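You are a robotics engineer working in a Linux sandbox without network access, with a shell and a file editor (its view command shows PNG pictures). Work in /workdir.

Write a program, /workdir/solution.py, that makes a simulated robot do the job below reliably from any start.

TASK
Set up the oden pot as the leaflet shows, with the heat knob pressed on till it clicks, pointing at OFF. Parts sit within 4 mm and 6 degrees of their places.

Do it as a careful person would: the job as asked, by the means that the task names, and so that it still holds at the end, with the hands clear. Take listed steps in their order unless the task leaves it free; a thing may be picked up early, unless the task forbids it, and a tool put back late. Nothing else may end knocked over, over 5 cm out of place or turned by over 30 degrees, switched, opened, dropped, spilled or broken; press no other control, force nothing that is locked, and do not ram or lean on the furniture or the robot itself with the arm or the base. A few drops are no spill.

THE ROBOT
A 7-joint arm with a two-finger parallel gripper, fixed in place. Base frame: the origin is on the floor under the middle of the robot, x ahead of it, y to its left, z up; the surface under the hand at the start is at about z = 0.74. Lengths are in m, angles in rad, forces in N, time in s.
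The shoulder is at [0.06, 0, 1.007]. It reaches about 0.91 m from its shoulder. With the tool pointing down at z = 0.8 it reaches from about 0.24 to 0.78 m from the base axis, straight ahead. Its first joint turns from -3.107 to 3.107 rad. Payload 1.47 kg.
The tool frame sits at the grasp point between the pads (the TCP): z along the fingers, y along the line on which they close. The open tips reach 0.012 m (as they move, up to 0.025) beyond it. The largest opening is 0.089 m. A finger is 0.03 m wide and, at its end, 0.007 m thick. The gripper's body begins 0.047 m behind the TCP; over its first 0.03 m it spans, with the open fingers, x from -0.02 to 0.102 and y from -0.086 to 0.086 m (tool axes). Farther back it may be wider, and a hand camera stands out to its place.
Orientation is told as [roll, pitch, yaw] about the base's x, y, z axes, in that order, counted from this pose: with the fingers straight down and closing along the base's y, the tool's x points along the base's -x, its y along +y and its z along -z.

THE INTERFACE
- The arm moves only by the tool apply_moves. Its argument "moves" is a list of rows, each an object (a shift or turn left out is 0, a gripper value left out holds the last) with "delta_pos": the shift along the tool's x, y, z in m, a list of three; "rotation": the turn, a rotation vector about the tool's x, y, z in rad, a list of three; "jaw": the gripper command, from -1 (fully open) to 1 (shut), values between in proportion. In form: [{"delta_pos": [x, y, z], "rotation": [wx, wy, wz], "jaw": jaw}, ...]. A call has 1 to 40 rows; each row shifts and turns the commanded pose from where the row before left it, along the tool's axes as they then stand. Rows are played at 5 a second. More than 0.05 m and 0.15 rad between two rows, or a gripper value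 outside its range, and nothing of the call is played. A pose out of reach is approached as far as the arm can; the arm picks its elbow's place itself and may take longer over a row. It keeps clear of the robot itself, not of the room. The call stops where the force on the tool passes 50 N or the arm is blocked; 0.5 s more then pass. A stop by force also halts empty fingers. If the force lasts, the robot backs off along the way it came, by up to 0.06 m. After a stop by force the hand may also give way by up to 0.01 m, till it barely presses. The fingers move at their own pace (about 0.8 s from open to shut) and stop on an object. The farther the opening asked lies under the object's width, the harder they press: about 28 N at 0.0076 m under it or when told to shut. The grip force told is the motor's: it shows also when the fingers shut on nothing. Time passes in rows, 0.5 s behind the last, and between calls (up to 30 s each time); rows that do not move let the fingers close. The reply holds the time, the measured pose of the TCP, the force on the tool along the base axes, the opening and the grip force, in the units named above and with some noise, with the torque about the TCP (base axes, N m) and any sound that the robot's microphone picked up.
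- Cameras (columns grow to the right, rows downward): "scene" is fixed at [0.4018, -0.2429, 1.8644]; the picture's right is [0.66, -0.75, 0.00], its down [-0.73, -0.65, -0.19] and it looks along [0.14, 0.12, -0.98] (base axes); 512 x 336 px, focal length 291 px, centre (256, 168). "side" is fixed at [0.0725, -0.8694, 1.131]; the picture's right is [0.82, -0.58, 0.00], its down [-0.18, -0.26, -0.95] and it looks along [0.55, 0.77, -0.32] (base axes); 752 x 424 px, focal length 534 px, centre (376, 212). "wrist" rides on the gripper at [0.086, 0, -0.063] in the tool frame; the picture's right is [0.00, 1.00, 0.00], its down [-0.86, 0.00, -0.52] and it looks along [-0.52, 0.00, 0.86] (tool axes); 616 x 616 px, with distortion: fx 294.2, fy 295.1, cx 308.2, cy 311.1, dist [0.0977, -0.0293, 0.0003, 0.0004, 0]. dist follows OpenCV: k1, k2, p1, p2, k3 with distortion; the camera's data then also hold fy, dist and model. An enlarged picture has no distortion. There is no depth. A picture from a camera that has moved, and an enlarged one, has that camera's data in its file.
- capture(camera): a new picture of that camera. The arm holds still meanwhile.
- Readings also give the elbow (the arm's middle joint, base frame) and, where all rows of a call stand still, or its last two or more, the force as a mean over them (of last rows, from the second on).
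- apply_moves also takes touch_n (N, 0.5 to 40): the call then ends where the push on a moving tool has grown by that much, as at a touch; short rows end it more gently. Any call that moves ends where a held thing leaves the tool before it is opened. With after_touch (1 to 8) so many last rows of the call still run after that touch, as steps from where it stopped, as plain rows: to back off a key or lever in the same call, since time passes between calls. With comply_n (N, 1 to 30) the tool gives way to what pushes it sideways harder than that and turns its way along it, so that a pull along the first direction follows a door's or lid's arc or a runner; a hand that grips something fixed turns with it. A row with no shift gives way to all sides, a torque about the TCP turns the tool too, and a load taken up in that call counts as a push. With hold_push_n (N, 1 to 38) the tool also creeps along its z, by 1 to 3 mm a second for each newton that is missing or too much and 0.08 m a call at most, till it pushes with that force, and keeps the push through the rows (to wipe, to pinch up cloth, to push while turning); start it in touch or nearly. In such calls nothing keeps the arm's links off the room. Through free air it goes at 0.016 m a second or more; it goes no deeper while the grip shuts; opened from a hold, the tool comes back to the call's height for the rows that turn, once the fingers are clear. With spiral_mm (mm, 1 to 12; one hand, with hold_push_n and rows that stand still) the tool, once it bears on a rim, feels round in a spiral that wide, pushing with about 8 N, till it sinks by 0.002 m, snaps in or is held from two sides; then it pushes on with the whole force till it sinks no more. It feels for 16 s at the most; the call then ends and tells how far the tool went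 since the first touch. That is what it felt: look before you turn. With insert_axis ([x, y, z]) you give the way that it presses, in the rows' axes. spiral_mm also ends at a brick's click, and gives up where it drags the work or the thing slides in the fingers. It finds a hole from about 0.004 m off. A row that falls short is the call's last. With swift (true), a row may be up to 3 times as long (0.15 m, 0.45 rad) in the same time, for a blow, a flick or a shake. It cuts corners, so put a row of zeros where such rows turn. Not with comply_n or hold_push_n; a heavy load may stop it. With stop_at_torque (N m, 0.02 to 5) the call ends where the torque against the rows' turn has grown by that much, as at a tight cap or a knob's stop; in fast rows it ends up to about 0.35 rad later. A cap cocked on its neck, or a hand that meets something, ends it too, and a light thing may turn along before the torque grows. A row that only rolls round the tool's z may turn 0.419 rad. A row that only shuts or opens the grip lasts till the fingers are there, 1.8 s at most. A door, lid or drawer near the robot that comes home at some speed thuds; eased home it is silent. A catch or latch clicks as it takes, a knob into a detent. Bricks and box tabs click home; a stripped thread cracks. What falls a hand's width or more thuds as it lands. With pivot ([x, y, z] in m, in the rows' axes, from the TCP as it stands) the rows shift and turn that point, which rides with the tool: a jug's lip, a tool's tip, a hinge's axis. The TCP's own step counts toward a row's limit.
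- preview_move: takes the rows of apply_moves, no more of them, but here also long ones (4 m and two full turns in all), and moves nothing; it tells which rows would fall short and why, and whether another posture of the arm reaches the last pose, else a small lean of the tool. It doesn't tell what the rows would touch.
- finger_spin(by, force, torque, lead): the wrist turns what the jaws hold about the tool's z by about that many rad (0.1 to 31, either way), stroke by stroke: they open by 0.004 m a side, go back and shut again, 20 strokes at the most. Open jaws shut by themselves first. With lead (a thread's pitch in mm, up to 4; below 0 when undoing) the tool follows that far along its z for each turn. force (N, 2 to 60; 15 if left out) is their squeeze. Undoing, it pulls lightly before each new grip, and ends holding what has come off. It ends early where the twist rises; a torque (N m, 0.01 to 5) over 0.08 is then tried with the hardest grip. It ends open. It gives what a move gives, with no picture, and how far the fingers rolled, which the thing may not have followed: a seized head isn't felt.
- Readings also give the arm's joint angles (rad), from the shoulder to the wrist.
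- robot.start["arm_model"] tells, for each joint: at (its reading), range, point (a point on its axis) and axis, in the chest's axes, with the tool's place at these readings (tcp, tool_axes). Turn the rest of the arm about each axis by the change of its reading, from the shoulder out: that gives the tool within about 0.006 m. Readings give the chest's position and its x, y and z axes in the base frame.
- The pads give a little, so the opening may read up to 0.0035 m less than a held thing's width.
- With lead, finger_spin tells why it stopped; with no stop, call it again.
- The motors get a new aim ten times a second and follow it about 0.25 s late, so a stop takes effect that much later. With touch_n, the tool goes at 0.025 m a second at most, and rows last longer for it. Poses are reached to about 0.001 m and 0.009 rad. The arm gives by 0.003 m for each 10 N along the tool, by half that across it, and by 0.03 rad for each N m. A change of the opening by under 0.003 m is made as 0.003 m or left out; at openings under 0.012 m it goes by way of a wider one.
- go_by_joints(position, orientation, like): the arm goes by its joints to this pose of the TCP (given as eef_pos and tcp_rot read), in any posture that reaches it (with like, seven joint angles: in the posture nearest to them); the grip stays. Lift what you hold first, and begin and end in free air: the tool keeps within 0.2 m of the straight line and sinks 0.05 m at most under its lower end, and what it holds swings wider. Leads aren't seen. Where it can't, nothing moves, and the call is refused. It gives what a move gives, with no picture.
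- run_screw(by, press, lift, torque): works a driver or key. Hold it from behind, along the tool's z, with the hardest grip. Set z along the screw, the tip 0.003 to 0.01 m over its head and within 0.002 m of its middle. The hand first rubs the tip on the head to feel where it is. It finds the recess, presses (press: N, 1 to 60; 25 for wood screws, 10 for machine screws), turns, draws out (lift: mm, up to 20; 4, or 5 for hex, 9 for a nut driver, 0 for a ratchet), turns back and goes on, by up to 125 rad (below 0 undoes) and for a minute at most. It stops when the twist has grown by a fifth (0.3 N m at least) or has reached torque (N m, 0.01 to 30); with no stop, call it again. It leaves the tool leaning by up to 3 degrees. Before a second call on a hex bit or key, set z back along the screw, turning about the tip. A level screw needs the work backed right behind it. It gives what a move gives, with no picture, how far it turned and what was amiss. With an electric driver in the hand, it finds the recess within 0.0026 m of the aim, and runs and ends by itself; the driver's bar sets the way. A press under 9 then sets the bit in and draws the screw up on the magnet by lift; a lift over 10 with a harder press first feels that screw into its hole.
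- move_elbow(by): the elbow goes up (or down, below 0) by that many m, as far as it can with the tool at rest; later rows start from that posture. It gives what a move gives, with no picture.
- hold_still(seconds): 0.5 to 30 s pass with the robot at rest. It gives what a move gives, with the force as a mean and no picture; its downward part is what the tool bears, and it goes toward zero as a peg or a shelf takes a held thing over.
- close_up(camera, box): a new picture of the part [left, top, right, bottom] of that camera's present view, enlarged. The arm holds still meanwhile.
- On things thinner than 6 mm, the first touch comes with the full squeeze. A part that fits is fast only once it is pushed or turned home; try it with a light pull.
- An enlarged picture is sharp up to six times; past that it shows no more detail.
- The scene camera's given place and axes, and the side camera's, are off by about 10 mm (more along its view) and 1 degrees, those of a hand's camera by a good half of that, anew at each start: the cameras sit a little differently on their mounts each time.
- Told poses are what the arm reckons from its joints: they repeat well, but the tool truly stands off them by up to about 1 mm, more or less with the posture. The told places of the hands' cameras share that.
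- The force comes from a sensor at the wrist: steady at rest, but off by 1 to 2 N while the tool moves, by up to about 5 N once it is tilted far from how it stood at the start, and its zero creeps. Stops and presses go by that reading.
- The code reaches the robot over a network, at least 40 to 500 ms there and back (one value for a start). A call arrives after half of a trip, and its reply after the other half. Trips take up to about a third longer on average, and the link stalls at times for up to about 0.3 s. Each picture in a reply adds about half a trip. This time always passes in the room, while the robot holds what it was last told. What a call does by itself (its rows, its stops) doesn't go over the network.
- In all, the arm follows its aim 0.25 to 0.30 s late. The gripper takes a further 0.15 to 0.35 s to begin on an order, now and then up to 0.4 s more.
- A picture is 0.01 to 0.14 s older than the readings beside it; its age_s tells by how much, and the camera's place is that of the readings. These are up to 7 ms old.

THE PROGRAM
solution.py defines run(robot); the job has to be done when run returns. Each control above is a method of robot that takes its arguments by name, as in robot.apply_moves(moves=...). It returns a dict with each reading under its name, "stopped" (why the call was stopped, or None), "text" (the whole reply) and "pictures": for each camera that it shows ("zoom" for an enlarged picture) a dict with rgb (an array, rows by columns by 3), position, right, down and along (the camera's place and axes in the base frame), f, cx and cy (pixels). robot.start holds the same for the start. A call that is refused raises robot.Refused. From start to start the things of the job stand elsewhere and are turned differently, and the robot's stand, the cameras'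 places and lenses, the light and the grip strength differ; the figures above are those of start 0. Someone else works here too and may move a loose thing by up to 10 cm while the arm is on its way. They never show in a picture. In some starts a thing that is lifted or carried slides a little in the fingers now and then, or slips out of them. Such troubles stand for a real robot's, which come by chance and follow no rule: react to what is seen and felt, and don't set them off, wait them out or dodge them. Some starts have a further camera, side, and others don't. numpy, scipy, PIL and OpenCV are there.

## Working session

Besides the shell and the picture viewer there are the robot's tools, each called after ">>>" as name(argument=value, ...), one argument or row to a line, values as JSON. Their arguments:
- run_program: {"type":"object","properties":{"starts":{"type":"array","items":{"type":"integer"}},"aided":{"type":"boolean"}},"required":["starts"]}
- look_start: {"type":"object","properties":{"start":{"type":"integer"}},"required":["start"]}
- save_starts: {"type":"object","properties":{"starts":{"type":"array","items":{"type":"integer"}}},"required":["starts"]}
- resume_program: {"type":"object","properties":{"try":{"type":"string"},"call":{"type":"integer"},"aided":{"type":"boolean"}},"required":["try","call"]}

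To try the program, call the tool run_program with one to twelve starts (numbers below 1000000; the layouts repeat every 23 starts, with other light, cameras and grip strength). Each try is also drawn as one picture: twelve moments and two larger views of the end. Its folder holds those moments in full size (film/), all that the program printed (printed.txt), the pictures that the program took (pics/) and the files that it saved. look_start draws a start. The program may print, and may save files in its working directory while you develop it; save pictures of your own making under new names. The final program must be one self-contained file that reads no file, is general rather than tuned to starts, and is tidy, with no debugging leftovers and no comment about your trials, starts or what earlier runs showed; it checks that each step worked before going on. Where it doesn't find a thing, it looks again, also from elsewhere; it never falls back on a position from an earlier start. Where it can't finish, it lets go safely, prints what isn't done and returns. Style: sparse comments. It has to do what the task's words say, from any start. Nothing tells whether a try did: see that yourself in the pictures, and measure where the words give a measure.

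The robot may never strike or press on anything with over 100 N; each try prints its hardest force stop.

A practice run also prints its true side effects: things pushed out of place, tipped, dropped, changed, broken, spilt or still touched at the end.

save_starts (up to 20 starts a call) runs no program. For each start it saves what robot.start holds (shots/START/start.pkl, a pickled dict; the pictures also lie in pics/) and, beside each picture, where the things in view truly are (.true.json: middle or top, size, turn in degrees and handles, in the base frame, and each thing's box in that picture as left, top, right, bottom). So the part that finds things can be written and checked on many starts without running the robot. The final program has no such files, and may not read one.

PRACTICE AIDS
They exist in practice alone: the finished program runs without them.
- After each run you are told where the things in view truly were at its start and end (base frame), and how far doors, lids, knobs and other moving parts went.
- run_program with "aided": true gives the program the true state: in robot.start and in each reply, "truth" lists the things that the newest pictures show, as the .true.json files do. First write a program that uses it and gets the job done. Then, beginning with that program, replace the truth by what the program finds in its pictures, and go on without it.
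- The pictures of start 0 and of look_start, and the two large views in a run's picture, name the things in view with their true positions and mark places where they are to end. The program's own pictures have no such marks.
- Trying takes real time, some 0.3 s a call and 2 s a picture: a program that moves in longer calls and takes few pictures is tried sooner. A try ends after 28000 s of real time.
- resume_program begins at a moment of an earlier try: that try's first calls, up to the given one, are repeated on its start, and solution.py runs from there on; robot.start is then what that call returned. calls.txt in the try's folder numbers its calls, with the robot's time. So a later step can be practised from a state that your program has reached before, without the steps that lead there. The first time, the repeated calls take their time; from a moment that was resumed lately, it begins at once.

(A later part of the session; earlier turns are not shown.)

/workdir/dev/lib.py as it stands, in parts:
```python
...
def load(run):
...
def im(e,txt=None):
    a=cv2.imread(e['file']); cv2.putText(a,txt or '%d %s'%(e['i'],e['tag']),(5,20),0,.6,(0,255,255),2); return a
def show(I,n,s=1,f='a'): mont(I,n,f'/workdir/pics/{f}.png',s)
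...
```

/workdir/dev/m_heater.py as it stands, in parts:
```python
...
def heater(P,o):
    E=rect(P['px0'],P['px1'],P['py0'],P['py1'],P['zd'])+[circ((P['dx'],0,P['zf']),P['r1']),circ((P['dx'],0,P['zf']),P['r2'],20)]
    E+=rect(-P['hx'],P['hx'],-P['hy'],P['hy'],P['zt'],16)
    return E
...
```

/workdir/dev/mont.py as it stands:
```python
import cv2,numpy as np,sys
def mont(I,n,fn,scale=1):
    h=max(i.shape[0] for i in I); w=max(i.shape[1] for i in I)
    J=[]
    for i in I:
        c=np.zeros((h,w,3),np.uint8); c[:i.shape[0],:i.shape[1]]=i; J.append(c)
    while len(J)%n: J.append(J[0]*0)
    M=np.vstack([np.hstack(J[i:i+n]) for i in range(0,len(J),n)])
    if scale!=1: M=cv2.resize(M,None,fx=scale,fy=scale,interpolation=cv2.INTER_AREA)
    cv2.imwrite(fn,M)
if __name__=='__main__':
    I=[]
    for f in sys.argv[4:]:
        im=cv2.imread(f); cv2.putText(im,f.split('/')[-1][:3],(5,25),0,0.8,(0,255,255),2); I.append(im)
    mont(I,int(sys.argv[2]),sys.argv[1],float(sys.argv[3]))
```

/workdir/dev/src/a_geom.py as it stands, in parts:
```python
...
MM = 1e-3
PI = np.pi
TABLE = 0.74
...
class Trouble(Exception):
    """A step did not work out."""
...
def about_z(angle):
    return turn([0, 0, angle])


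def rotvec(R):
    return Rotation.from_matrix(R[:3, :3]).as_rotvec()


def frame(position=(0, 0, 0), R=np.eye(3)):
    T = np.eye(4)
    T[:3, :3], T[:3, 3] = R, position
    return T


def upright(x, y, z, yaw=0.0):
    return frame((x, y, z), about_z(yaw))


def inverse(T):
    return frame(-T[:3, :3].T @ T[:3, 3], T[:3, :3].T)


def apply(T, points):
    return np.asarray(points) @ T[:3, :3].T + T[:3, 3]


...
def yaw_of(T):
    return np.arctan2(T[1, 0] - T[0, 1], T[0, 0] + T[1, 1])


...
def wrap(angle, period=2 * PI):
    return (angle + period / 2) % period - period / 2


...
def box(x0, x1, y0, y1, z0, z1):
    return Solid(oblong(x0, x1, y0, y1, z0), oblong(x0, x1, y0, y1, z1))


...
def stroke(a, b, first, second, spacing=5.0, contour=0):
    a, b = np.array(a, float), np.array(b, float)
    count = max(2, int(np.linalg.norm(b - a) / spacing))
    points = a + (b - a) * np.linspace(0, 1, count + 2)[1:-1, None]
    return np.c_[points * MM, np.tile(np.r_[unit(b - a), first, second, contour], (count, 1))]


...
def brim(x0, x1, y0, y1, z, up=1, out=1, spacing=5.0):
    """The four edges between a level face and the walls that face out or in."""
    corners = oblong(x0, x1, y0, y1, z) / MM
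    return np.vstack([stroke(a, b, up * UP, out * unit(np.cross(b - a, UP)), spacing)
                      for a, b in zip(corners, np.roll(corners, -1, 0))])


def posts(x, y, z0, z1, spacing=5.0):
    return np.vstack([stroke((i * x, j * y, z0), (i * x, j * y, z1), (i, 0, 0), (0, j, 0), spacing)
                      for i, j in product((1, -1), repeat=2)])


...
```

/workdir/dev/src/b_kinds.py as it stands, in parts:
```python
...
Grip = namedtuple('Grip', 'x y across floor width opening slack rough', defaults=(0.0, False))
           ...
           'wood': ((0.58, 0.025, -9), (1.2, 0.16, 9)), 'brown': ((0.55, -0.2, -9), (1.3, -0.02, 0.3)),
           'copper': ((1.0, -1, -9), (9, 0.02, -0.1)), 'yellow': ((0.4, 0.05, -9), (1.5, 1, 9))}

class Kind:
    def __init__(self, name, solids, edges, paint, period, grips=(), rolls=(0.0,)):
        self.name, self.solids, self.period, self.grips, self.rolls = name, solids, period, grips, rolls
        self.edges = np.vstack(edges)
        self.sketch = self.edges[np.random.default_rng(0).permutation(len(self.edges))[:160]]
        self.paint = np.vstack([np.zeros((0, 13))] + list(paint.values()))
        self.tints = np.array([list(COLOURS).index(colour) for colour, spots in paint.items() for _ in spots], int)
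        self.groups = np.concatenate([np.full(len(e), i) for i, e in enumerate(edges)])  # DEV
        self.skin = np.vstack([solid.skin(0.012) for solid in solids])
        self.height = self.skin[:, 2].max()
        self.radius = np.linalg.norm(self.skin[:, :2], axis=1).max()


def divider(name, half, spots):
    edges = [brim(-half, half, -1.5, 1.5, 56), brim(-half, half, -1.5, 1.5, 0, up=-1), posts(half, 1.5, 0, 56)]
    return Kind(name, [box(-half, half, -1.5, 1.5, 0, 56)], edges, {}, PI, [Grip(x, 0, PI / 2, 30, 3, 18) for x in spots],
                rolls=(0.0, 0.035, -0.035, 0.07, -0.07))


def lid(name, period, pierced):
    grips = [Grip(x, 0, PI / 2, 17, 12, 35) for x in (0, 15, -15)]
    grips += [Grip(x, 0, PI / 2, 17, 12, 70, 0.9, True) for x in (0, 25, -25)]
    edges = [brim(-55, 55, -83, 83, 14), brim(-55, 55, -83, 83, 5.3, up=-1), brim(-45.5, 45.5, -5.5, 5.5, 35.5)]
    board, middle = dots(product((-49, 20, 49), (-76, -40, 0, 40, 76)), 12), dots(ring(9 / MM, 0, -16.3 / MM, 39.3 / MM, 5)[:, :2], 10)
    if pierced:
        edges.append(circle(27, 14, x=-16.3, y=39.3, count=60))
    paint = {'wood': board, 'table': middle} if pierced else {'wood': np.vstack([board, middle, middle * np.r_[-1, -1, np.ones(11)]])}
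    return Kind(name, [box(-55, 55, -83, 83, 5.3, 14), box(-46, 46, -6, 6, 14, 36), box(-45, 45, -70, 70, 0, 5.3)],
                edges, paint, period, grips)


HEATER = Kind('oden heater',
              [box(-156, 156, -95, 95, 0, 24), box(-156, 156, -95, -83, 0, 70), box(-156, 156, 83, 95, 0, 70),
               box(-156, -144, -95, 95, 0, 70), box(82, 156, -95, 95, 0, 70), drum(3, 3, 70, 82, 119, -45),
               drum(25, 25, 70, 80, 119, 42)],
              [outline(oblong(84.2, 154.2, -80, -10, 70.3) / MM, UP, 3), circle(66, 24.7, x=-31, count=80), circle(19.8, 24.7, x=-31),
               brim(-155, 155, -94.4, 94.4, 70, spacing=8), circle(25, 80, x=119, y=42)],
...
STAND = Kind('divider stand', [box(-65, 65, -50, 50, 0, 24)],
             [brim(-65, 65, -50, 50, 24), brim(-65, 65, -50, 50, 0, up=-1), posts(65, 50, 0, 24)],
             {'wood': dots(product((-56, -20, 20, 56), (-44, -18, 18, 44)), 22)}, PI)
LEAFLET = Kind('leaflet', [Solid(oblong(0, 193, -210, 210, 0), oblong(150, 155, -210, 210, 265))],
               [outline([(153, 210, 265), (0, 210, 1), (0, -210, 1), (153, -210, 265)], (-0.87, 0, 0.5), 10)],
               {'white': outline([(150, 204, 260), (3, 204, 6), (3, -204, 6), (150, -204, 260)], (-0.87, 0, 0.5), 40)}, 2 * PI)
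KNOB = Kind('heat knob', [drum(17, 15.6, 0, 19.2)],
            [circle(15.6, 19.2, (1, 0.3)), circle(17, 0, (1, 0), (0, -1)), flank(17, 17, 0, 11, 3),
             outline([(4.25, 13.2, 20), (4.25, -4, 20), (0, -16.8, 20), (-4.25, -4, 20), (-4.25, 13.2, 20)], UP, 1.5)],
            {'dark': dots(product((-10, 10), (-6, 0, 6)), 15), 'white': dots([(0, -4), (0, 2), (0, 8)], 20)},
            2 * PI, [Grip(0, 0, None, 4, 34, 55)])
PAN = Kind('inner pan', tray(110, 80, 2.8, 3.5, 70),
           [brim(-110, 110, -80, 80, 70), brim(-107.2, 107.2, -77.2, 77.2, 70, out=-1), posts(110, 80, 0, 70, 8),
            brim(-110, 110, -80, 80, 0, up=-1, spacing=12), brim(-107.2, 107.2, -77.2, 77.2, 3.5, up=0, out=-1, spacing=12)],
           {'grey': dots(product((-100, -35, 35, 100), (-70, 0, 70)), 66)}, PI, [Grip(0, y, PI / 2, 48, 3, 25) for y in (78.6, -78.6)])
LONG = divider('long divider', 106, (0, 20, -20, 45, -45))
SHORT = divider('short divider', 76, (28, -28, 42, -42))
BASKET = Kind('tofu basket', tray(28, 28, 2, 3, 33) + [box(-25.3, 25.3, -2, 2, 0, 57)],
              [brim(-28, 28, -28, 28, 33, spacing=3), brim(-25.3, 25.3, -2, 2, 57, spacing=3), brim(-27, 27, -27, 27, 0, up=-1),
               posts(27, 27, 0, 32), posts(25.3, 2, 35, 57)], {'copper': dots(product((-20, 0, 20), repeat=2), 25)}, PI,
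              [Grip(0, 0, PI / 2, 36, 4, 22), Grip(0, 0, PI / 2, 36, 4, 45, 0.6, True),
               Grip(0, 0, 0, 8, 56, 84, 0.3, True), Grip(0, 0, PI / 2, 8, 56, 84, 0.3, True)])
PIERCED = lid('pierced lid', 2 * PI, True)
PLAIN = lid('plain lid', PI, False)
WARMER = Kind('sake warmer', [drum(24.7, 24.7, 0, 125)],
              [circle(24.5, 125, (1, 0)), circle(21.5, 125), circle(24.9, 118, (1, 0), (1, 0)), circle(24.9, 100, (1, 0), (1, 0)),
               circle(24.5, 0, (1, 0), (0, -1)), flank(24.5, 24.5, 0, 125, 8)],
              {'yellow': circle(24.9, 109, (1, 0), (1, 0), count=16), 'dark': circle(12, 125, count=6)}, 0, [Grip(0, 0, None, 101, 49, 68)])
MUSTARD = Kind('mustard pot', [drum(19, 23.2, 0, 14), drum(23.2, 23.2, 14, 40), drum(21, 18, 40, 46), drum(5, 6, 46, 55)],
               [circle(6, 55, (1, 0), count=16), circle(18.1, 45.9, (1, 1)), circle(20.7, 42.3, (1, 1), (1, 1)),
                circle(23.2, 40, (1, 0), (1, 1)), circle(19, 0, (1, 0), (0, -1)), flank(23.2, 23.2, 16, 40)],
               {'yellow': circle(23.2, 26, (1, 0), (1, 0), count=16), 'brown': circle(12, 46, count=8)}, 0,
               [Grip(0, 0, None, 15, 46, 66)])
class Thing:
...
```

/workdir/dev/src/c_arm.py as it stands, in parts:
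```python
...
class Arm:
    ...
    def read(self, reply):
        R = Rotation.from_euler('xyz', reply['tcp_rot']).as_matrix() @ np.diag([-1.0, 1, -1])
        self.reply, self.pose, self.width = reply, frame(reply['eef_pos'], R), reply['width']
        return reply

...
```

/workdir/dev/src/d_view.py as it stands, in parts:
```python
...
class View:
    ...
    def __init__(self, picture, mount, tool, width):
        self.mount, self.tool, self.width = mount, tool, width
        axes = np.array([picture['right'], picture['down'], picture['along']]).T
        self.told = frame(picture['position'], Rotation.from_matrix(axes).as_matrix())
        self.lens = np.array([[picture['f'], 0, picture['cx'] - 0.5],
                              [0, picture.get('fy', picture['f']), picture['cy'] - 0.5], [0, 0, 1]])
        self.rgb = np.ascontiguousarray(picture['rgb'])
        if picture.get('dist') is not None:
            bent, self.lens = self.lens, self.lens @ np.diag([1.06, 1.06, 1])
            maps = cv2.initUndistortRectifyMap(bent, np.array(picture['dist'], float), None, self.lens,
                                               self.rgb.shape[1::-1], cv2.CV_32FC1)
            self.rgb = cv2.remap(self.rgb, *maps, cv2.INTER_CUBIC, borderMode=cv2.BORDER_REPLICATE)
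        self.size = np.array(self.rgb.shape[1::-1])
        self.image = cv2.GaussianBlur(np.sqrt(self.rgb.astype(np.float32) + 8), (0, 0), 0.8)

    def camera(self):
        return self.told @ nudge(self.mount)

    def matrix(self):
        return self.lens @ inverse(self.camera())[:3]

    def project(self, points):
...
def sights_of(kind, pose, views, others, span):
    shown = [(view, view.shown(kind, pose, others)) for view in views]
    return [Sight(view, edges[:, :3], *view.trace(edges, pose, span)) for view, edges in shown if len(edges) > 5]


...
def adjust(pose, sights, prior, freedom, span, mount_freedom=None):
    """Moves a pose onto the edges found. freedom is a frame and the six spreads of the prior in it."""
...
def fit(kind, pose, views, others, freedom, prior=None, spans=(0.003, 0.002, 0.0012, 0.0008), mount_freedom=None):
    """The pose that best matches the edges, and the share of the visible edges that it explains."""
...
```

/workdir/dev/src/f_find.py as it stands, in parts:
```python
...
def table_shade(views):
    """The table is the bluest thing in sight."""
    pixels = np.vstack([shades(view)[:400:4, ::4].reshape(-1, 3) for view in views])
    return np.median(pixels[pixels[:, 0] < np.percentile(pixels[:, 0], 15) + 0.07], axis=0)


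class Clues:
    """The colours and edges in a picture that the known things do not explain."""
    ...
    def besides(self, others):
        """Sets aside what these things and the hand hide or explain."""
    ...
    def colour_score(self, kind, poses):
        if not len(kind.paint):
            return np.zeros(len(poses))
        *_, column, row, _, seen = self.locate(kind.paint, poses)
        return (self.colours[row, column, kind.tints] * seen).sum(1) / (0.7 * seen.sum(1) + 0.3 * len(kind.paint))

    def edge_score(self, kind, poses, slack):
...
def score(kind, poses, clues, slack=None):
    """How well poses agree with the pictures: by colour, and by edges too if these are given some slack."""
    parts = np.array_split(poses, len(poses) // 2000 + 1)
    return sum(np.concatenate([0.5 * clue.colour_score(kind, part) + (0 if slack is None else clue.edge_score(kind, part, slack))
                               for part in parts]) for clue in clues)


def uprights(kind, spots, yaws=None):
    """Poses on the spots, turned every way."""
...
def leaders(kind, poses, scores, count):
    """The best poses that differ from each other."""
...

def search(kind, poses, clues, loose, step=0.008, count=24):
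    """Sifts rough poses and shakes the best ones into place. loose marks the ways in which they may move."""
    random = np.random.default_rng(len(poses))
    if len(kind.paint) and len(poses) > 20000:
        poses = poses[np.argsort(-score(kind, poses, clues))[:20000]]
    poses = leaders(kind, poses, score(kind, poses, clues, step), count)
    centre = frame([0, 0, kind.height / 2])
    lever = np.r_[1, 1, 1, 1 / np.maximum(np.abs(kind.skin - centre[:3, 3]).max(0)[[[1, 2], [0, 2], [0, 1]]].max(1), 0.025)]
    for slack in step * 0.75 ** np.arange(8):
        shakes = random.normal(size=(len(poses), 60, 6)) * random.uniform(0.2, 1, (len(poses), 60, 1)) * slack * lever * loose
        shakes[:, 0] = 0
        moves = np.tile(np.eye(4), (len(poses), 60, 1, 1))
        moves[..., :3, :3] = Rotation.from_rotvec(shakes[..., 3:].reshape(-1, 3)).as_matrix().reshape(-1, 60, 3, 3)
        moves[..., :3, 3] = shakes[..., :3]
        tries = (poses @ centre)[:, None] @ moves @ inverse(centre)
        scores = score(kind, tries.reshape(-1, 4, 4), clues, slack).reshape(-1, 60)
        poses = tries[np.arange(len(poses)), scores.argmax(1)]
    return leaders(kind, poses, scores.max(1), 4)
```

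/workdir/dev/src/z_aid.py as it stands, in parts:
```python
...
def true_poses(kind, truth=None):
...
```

View /workdir/pics/a.png

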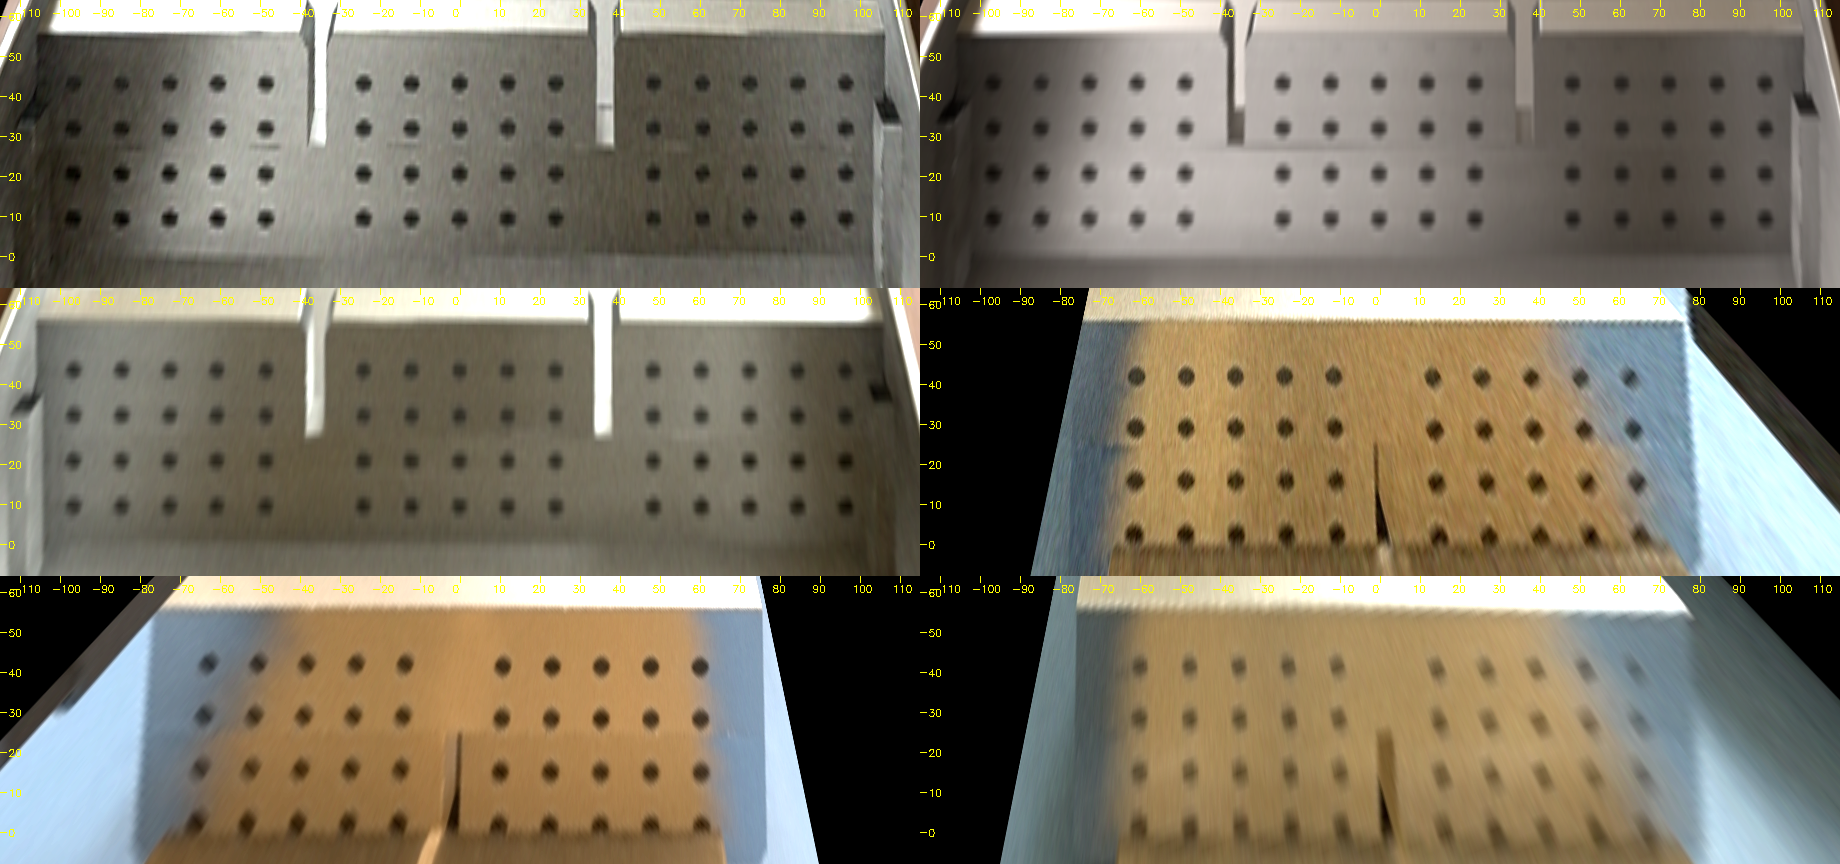

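```bash
cd /workdir/dev && python - <<'E'
s=open('src/b_kinds.py').read()
a=s.index('def divider('); b=s.index('def lid(')
s=s[:a]+'''def divider(name, half, slots, mouth, spots):
    """The slots run from the middle height to the edge at the height of the mouth."""
    edges, holes = [posts(half, 1.5, 0, 56), brim(-half, half, -1.5, 1.5, 56 - mouth, up=np.sign(28 - mouth))], []
    for left, right in zip([-half] + [x + 4.3 for x in slots], [x - 4.3 for x in slots] + [half]):
        edges.append(brim(left, right, -1.5, 1.5, mouth, up=np.sign(mouth - 28)))
    for side, x, end in product((1, -1), slots, (1, -1)):
        edges.append(stroke((x + 2.2 * end, 1.5 * side, 28), (x + 2.2 * end, 1.5 * side, 5 + 0.82 * mouth), (0, side, 0), (0, side, 0), 3))
    for side, column, z in product((1, -1), range(-8, 9), (32.1, 43.4)):
        x = 12.05 * column
        if abs(x) < half - 8 and min(abs(x - slot) for slot in slots) > 6:
            holes += [np.r_[(x + 2 * i) * MM, 1.5 * side * MM, (z + 2 * j) * MM, j, 0, i, 0, side, 0, 0, side, 0, 0]
                      for i, j in ((1, 0), (-1, 0), (0, 1), (0, -1))]
    return Kind(name, [box(-half, half, -1.5, 1.5, 0, 56)], edges, {}, PI, [Grip(x, 0, PI / 2, 30, 3, 18) for x in spots],
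                rolls=(0.0, 0.035, -0.035, 0.07, -0.07), details=holes)


'''+s[b:]
s=s.replace("divider('long divider', 106, (0, 20, -20, 45, -45))","divider('long divider', 106, (-36.2, 36.2), 56, (0, 20, -20, 45, -45))").replace("divider('short divider', 76, (28, -28, 42, -42))","divider('short divider', 76, (0,), 0, (28, -28, 42, -42))")
s=s.replace("rolls=(0.0,)):","rolls=(0.0,), details=()):")
s=s.replace("""        self.edges = np.vstack(edges)
        self.sketch = self.edges[np.random.default_rng(0).permutation(len(self.edges))[:160]]
""","""        self.edges = np.vstack([*edges, *details])
        self.sketch = np.random.default_rng(0).permutation(np.vstack(edges))[:200]
""").replace("        self.groups = np.concatenate([np.full(len(e), i) for i, e in enumerate(edges)])  # DEV\n","")
s=s.replace("'copper':","'cool': ((-1, -1, -9), (0.5, 1, 9)),\n           'copper':").replace("{'wood': board, 'table': middle}","{'wood': board, 'cool': middle}")
open('src/b_kinds.py','w').write(s)
s=open('src/f_find.py').read()
s=s.replace("""        return (self.colours[row, column, kind.tints] * seen).sum(1) / (0.7 * seen.sum(1) + 0.3 * len(kind.paint))
""","""        votes = self.colours[row, column, kind.tints] * seen
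        means = np.array([votes[:, group].sum(1) / (0.7 * seen[:, group].sum(1) + 0.3 * group.sum())
                          for tint in set(kind.tints) for group in [kind.tints == tint]])
        return (means.mean(0) + means.min(0)) / 2
""")
a=s.index('def search(')
s=s[:a]+'''def search(kind, poses, clues, pivot, loose, step, count):
    """Sifts rough poses and shakes the best ones into place. loose marks how they may move about the pivot."""
    random = np.random.default_rng(len(poses))
    if len(kind.paint) and len(poses) > 20000:
        poses = poses[np.argsort(-score(kind, poses, clues))[:20000]]
    poses = leaders(kind, poses, score(kind, poses, clues, step), count)
    sizes = np.abs(apply(inverse(pivot), kind.skin)).max(0)
    sway = loose * np.r_[1, 1, 1, 1 / np.maximum(sizes[[[1, 2], [0, 2], [0, 1]]].max(1), 0.025)]
    for slack in np.geomspace(step, 0.001, 8):
        shakes = random.normal(size=(len(poses), 60, 6)) * random.uniform(0.2, 1, (len(poses), 60, 1)) * slack * sway
        shakes[:, 0] = 0
        tries = (poses @ pivot)[:, None] @ nudges(shakes) @ inverse(pivot)
        scores = score(kind, tries.reshape(-1, 4, 4), clues, slack).reshape(-1, 60)
        poses = tries[np.arange(len(poses)), scores.argmax(1)]
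    return leaders(kind, poses, scores.max(1), 4)


def nudges(steps):
    moves = np.tile(np.eye(4), steps.shape[:-1] + (1, 1))
    moves[..., :3, :3] = Rotation.from_rotvec(steps[..., 3:].reshape(-1, 3)).as_matrix().reshape(moves[..., :3, :3].shape)
    moves[..., :3, 3] = steps[..., :3]
    return moves


Match = namedtuple('Match', 'score quality pose')
LEVEL = np.array([0.02, 0.02, 1e-5, 1e-5, 1e-5, 0.3])
SLOTTED = np.array([0.02, 0.004, 0.0005, 0.07, 0.002, 0.02])
FREE = np.array([0.02, 0.02, 0.02, 0.3, 0.3, 0.3])


def match(kind, poses, views, others, table, spreads=LEVEL, pivot=np.eye(4), step=0.008, count=24):
    """The best pose for a thing in the views, beginning from rough ones."""
    clues = [view.clues(table).besides(others) for view in views]
    matches = []
    for pose in search(kind, poses, clues, pivot, spreads > [0.001] * 3 + [0.012] * 3, step, count):
        pose, quality = fit(kind, pose, views, others, (pose @ pivot, spreads))
        matches.append(Match(score(kind, pose[None], clues, 0.0007)[0], quality, pose))
    return max(matches, key=lambda found: found.score)


def scatter(kind, pose, reach, step=0.006):
    """Poses on a level grid round a pose, turned every way."""
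    offsets = np.arange(-reach, reach + 1e-6, step)
    spots = pose[:3, 3] + [[x, y, 0] for x in offsets for y in offsets]
    return uprights(kind, spots, None if kind.period else [0.0]) @ frame(R=about_z(yaw_of(pose)))


def fit_mount(pose, wide, enlarged, table):
    """Corrects the camera's mount until all views agree about the heater. Gives the heater's match."""
    sights, spreads = [], np.r_[[0.007] * 3, [0.012] * 3]
    for view in wide:
        found = match(HEATER, scatter(HEATER, pose, 0.024, 0.012), [view], [], table, FREE * [1, 1, 1, 0.04, 0.04, 1], count=6)
        if found.quality > 0.5:
            sights += sights_of(HEATER, found.pose, [view], [], 0.001)
    if len(sights) < 3:
        raise Trouble('the heater is not seen well enough')
    for span in (0.1, 0.03, 0.01, 0.003):
        pose = adjust(pose, sights, pose, (pose, LEVEL), span, spreads)
    pose, quality = fit(HEATER, pose, enlarged, [], (pose, LEVEL), spans=(0.003, 0.002, 0.001, 0.001), mount_freedom=spreads)
    return Match(len(sights), quality, pose)
'''
s=s.replace("spreads > [0.001] * 3 + [0.012] * 3","spreads > np.repeat([0.001, 0.015], 3)")
open('src/f_find.py','w').write(s)
s=open('src/d_view.py').read()
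s=s.replace("""(0, 0), 0.8)

    def camera(self):""","""(0, 0), 0.8)
        self.cached = None

    def clues(self, table):
        self.cached = self.cached or Clues(self, table)
        return self.cached

    def camera(self):""")
open('src/d_view.py','w').write(s)
E
cat > t7.py <<'E'
from lib import *
cals=pickle.load(open('cals.pkl','rb'))
def truth_all(P,kind):
    T={}
    for e in P[:15]:
        for t in e.get('truth',[]): T[t['name'],tuple(t['centre'])]=t
    return [p for p,_ in true_poses(kind,list(T.values()))]
def err(P,kind,T): return min([(np.linalg.norm(t[:2,3]-T[:2,3])/MM,np.degrees(wrap(yaw_of(t)-yaw_of(T),kind.period or .001))) for t in truth_all(P,kind)]+[(999,0)])
I=[]; W={}
for run in list(cals)[int(sys.argv[1])::2]:
    P=load(run); mount=np.zeros(6); V=[view(e,mount) for e in P[:3]]; t0=time.time(); tab=table_shade(V)
    spots=np.array([[x,y,TABLE] for x in np.arange(.25,1.0,.012) for y in np.arange(-.7,.7,.012)])
    h=match(HEATER,uprights(HEATER,spots),V,[],tab,step=.015); l=match(LEAFLET,uprights(LEAFLET,spots[spots[:,0]>.7],np.arange(-.6,.6,.06)),V,[],tab,step=.015)
    print(run,'raw heater %.1f q%.2f e%.0f,%.0f'%(h.score,h.quality,*err(P,HEATER,h.pose)),'leaflet %.1f %.2f'%l[:2],l.pose[:2,3].round(3),end=' ')
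    C=[view(e,mount) for e in P[3:15]]; h=fit_mount(h.pose,C[::2],C[1::2],tab); print(h[:2],((mount-cals[run])*1000).round(1))
    l,q=fit(LEAFLET,l.pose,V,[],(l.pose,np.array([.02,.02,1e-5,1e-5,.1,.3])),spans=(.02,.01,.005,.002)); print('   lean',np.degrees(rotvec(inverse(upright(0,0,0,yaw_of(l)))@l)).round(1),q,l[:2,3].round(3),end=' ')
    known=[Thing(HEATER,h.pose)]; imgs=[v.rgb[:,:,::-1].copy() for v in V]
    for kind in [LEAFLET,PAN,PIERCED,PLAIN,STAND,LONG,SHORT,SHORT,BASKET,WARMER,MUSTARD,KNOB]:
        if kind in (LONG,SHORT):
            st=[k for k in known if k.kind is STAND][0].pose
            H=st@nudges(np.array([[x,y,.01,r,0,0] for x in np.arange(-.04,.041,.004) for y in (-.036,0,.036) for r in (-.07,0,.07)]))
            m=match(kind,H,V,known,tab,SLOTTED,step=.003)
        else: m=match(kind,uprights(kind,spots[spots[:,0]>.7],np.arange(-.6,.6,.06)) if kind is LEAFLET else uprights(kind,spots),V,known,tab)
        print('%s %.1f q%.2f e%.0f,%.0f |'%(kind.name[:5],m.score,m.quality,*err(P,kind,m.pose)),end=' ')
        known.append(Thing(kind,m.pose))
    print('%.0fs'%(time.time()-t0)); W[run]=(tab,[(k.kind.name,k.pose) for k in known])
pickle.dump(W,open('world%s.pkl'%sys.argv[1],'wb'))
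E
export OMP_NUM_THREADS=1; python t7.py 0 > o0.txt 2>&1 & python t7.py 1 > o1.txt 2>&1; wait; cat o0.txt o1.txt
```

```text
Traceback (most recent call last):
  File "/workdir/dev/t7.py", line 1, in <module>
    from lib import *
  File "/workdir/dev/lib.py", line 6, in <module>
    for f in SRC: exec(compile(open('/workdir/dev/src/'+f).read(),f,'exec'))
                  ~~~~^^^^^^^^^^^^^^^^^^^^^^^^^^^^^^^^^^^^^^^^^^^^^^^^^^^^^^
  File "b_kinds.py", line 81, in <module>
  File "b_kinds.py", line 21, in __init__
    def im(e,txt=None):
    
ValueError: all the input array dimensions except for the concatenation axis must match exactly, but along dimension 1, the array at index 0 has size 13 and the array at index 1 has size 3
Traceback (most recent call last):
  File "/workdir/dev/t7.py", line 1, in <module>
    from lib import *
  File "/workdir/dev/lib.py", line 6, in <module>
    for f in SRC: exec(compile(open('/workdir/dev/src/'+f).read(),f,'exec'))
                  ~~~~^^^^^^^^^^^^^^^^^^^^^^^^^^^^^^^^^^^^^^^^^^^^^^^^^^^^^^
  File "b_kinds.py", line 81, in <module>
  File "b_kinds.py", line 21, in __init__
    def im(e,txt=None):
    
ValueError: all the input array dimensions except for the concatenation axis must match exactly, but along dimension 1, the array at index 0 has size 13 and the array at index 1 has size 3
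```

```bash
cd /workdir/dev && sed -n 81,83p src/b_kinds.py; grep -n "def divider" -B6 src/b_kinds.py | head -20; grep -n "^LONG\|^SHORT\|^WARMER" -A2 src/b_kinds.py
```

```text
BASKET = Kind('tofu basket', tray(28, 28, 2, 3, 33) + [box(-25.3, 25.3, -2, 2, 0, 57)],
              [brim(-28, 28, -28, 28, 33, spacing=3), brim(-25.3, 25.3, -2, 2, 57, spacing=3), brim(-27, 27, -27, 27, 0, up=-1),
               posts(27, 27, 0, 32), posts(25.3, 2, 35, 57)], {'cool': ((-1, -1, -9), (0.5, 1, 9)),
22-        self.tints = np.array([list(COLOURS).index(colour) for colour, spots in paint.items() for _ in spots], int)
23-        self.skin = np.vstack([solid.skin(0.012) for solid in solids])
24-        self.height = self.skin[:, 2].max()
25-        self.radius = np.linalg.norm(self.skin[:, :2], axis=1).max()
26-
27-
28:def divider(name, half, slots, mouth, spots):
79:LONG = divider('long divider', 106, (-36.2, 36.2), 56, (0, 20, -20, 45, -45))
80:SHORT = divider('short divider', 76, (0,), 0, (28, -28, 42, -42))
81-BASKET = Kind('tofu basket', tray(28, 28, 2, 3, 33) + [box(-25.3, 25.3, -2, 2, 0, 57)],
82-              [brim(-28, 28, -28, 28, 33, spacing=3), brim(-25.3, 25.3, -2, 2, 57, spacing=3), brim(-27, 27, -27, 27, 0, up=-1),
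--
89:WARMER = Kind('sake warmer', [drum(24.7, 24.7, 0, 125)],
90-              [circle(24.5, 125, (1, 0)), circle(21.5, 125), circle(24.9, 118, (1, 0), (1, 0)), circle(24.9, 100, (1, 0), (1, 0)),
91-               circle(24.5, 0, (1, 0), (0, -1)), flank(24.5, 24.5, 0, 125, 8)],
```

```bash
cd /workdir/dev && python - <<'E'
s=open('src/b_kinds.py').read()
s=s.replace("{'cool': ((-1, -1, -9), (0.5, 1, 9)),\n           'copper':","{'copper':")
open('src/b_kinds.py','w').write(s)
E
export OMP_NUM_THREADS=1; python t7.py 0 > o0.txt 2>&1 & python t7.py 1 > o1.txt 2>&1; wait; cat o0.txt o1.txt
```

```text
012_start0 raw heater 1.3 q0.35 e5,2 leaflet 2.0 0.70 [ 0.85 -0.15] (6, np.float64(0.9877464038359084)) [-0.  0.  0.  0.  0. -0.]
   lean [ 0.  -2.8  0. ] 0.8541666666666666 [ 0.84 -0.15] leafl 2.6 q0.70 e95,-90 | inner 2.1 q0.79 e0,0 | pierc 2.4 q0.90 e1,-0 | plain 3.5 q0.86 e1,1 | divid 1.5 q0.52 e1,-0 | long  0.9 q0.50 e2,1 | short 1.2 q0.51 e2,0 | short 1.0 q0.52 e1,1 | tofu  2.1 q0.79 e1,0 | sake  1.7 q0.81 e0,-0 | musta 1.7 q0.88 e2,-0 | heat  2.5 q0.85 e1,-0 | 18s
013_start2 raw heater 1.2 q0.32 e7,1 leaflet 1.8 0.57 [ 0.83 -0.06] (6, np.float64(0.9462943071965628)) [-0.  0. -0.  0.  0.  0.]
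   lean [-0.  -1.5 -0. ] 0.5789473684210527 [ 0.83 -0.06] leafl 2.4 q0.69 e999,0 | inner 1.9 q0.75 e0,-0 | pierc 2.0 q0.86 e1,1 | plain 2.6 q0.77 e1,-0 | divid 2.1 q0.71 e1,-0 | long  0.7 q0.40 e2,-0 | short 1.4 q0.59 e4,-0 | short 1.1 q0.74 e6,-0 | tofu  2.1 q0.77 e1,0 | sake  1.5 q0.71 e1,0 | musta 1.0 q0.70 e1,-0 | heat  2.1 q0.88 e1,-1 | 17s
013_start4 raw heater 2.3 q0.58 e2,-0 leaflet 2.6 0.64 [ 0.84 -0.12] (6, np.float64(0.9593702386998476)) [-0.  0.  0.  0.  0. -0.]
   lean [-0.  -2.5 -0. ] 0.756578947368421 [ 0.84 -0.12] leafl 2.4 q0.54 e94,-90 | inner 2.0 q0.63 e2,-1 | pierc 1.9 q0.87 e1,0 | plain 3.2 q0.80 e2,1 | divid 1.4 q0.64 e1,0 | long  0.8 q0.46 e0,-0 | short 1.2 q0.69 e1,-0 | short 1.0 q0.60 e5,-0 | tofu  2.0 q0.71 e1,-0 | sake  1.1 q0.61 e0,0 | musta 1.7 q0.79 e1,0 | heat  2.4 q0.83 e2,2 | 17s
013_start7 raw heater 1.6 q0.37 e1,0 leaflet 1.8 0.52 [ 0.77 -0.03] (6, np.float64(0.9793213149522799)) [-0.  0.  0.  0.  0.  0.]
   lean [ 0.  -1.7  0. ] 0.7606382978723404 [ 0.77 -0.03] leafl 2.2 q0.63 e92,-90 | inner 1.9 q0.70 e2,0 | pierc 3.4 q0.90 e2,0 | plain 3.2 q0.88 e3,0 | divid 0.5 q0.53 e475,32 | long  0.0 q0.23 e504,31 | short 0.5 q0.00 e459,28 | short 0.5 q0.00 e459,28 | tofu  1.6 q0.68 e2,-1 | sake  1.3 q0.72 e2,0 | musta 1.6 q0.86 e3,-0 | heat  2.4 q0.83 e2,2 | 17s
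013_start11 raw heater 1.9 q0.48 e2,-0 leaflet 2.1 0.66 [ 0.84 -0.08] (6, np.float64(0.973378509196515)) [-0. -0. -0. -0.  0.  0.]
   lean [0.  3.7 0. ] 0.7266666666666667 [ 0.84 -0.08] leafl 2.5 q0.66 e93,-89 | inner 2.1 q0.61 e2,0 | pierc 2.6 q0.83 e2,-0 | plain 1.4 q0.76 e3,-0 | divid 1.8 q0.65 e3,0 | long  0.9 q0.48 e3,0 | short 1.2 q0.69 e2,0 | short 1.1 q0.67 e6,0 | tofu  2.1 q0.60 e2,-1 | sake  0.6 q0.54 e2,-0 | musta 0.7 q0.76 e4,0 | heat  1.9 q0.85 e2,2 | 17s
013_start1 raw heater 2.0 q0.49 e7,-1 leaflet 2.5 0.75 [ 0.83 -0.06] (6, np.float64(0.9844632768361582)) [ 0.  0.  0.  0. -0. -0.]
   lean [-0.  -2.5 -0. ] 0.8109756097560976 [ 0.84 -0.07] leafl 2.6 q0.70 e93,-90 | inner 2.3 q0.80 e1,0 | pierc 2.2 q0.83 e2,0 | plain 2.9 q0.90 e1,0 | divid 1.8 q0.67 e1,0 | long  1.0 q0.44 e1,0 | short 1.4 q0.72 e1,1 | short 1.0 q0.59 e1,1 | tofu  2.3 q0.77 e1,-0 | sake  1.3 q0.77 e1,0 | musta 1.0 q0.83 e2,-0 | heat  2.0 q0.85 e2,-1 | 18s
013_start3 raw heater 1.0 q0.42 e10,-3 leaflet 1.6 0.67 [0.82 0.15] (6, np.float64(0.9814814814814815)) [ 0. -0. -0. -0.  0. -0.]
   lean [-0.  -4.7  0. ] 0.8905109489051095 [0.82 0.14] leafl 2.1 q0.85 e94,-90 | inner 1.6 q0.77 e0,0 | pierc 2.3 q0.87 e1,0 | plain 4.1 q0.87 e1,-1 | divid 0.9 q0.56 e1,-0 | long  1.1 q0.59 e2,-0 | short 1.1 q0.52 e2,-0 | short 0.9 q0.52 e2,-0 | tofu  2.1 q0.74 e0,0 | sake  1.4 q0.79 e0,0 | musta 1.7 q0.87 e1,0 | heat  2.6 q0.89 e1,1 | 17s
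013_start5 raw heater 1.9 q0.49 e1,0 leaflet 1.6 0.68 [ 0.82 -0.14] (6, np.float64(0.9292572006063669)) [-0.  -0.  -0.  -0.1  0.   0. ]
   lean [-0.  -2.5  0. ] 0.7987421383647799 [ 0.82 -0.14] leafl 2.4 q0.72 e96,-90 | inner 1.5 q0.45 e0,1 | pierc 2.5 q0.85 e2,0 | plain 2.5 q0.73 e1,1 | divid 0.6 q0.43 e2,-0 | long  0.7 q0.34 e4,-0 | short 0.6 q0.34 e4,-0 | short 0.5 q0.49 e3,-1 | tofu  0.8 q0.72 e2,-0 | sake  1.1 q0.65 e2,-0 | musta 1.3 q0.66 e4,-0 | heat  1.8 q0.71 e3,5 | 17s
013_start8 raw heater 1.3 q0.37 e6,0 leaflet 1.7 0.67 [ 0.87 -0.01] (6, np.float64(0.9903614457831326)) [ 0. -0. -0. -0. -0. -0.]
   lean [-0.  -1.5  0. ] 0.8449612403100775 [ 0.87 -0.  ] leafl 2.2 q0.76 e95,-90 | inner 2.0 q0.74 e1,0 | pierc 3.7 q0.88 e2,0 | plain 2.7 q0.89 e1,0 | divid 1.0 q0.60 e1,-0 | long  1.1 q0.48 e2,-0 | short 1.2 q0.48 e3,-0 | short 1.0 q0.56 e2,-0 | tofu  1.9 q0.76 e0,1 | sake  1.7 q0.83 e2,-0 | musta 1.5 q0.87 e1,0 | heat  1.8 q0.82 e1,0 | 18s
```

```bash
cd /workdir/dev && rm -f ../pics/a.png && python - <<'E'
from lib import *
P=load('013_start7'); show([im(P[i]) for i in (0,1,2,3,5,7,9,11,13)],3,.8)
E
```

```text
(no output)
```

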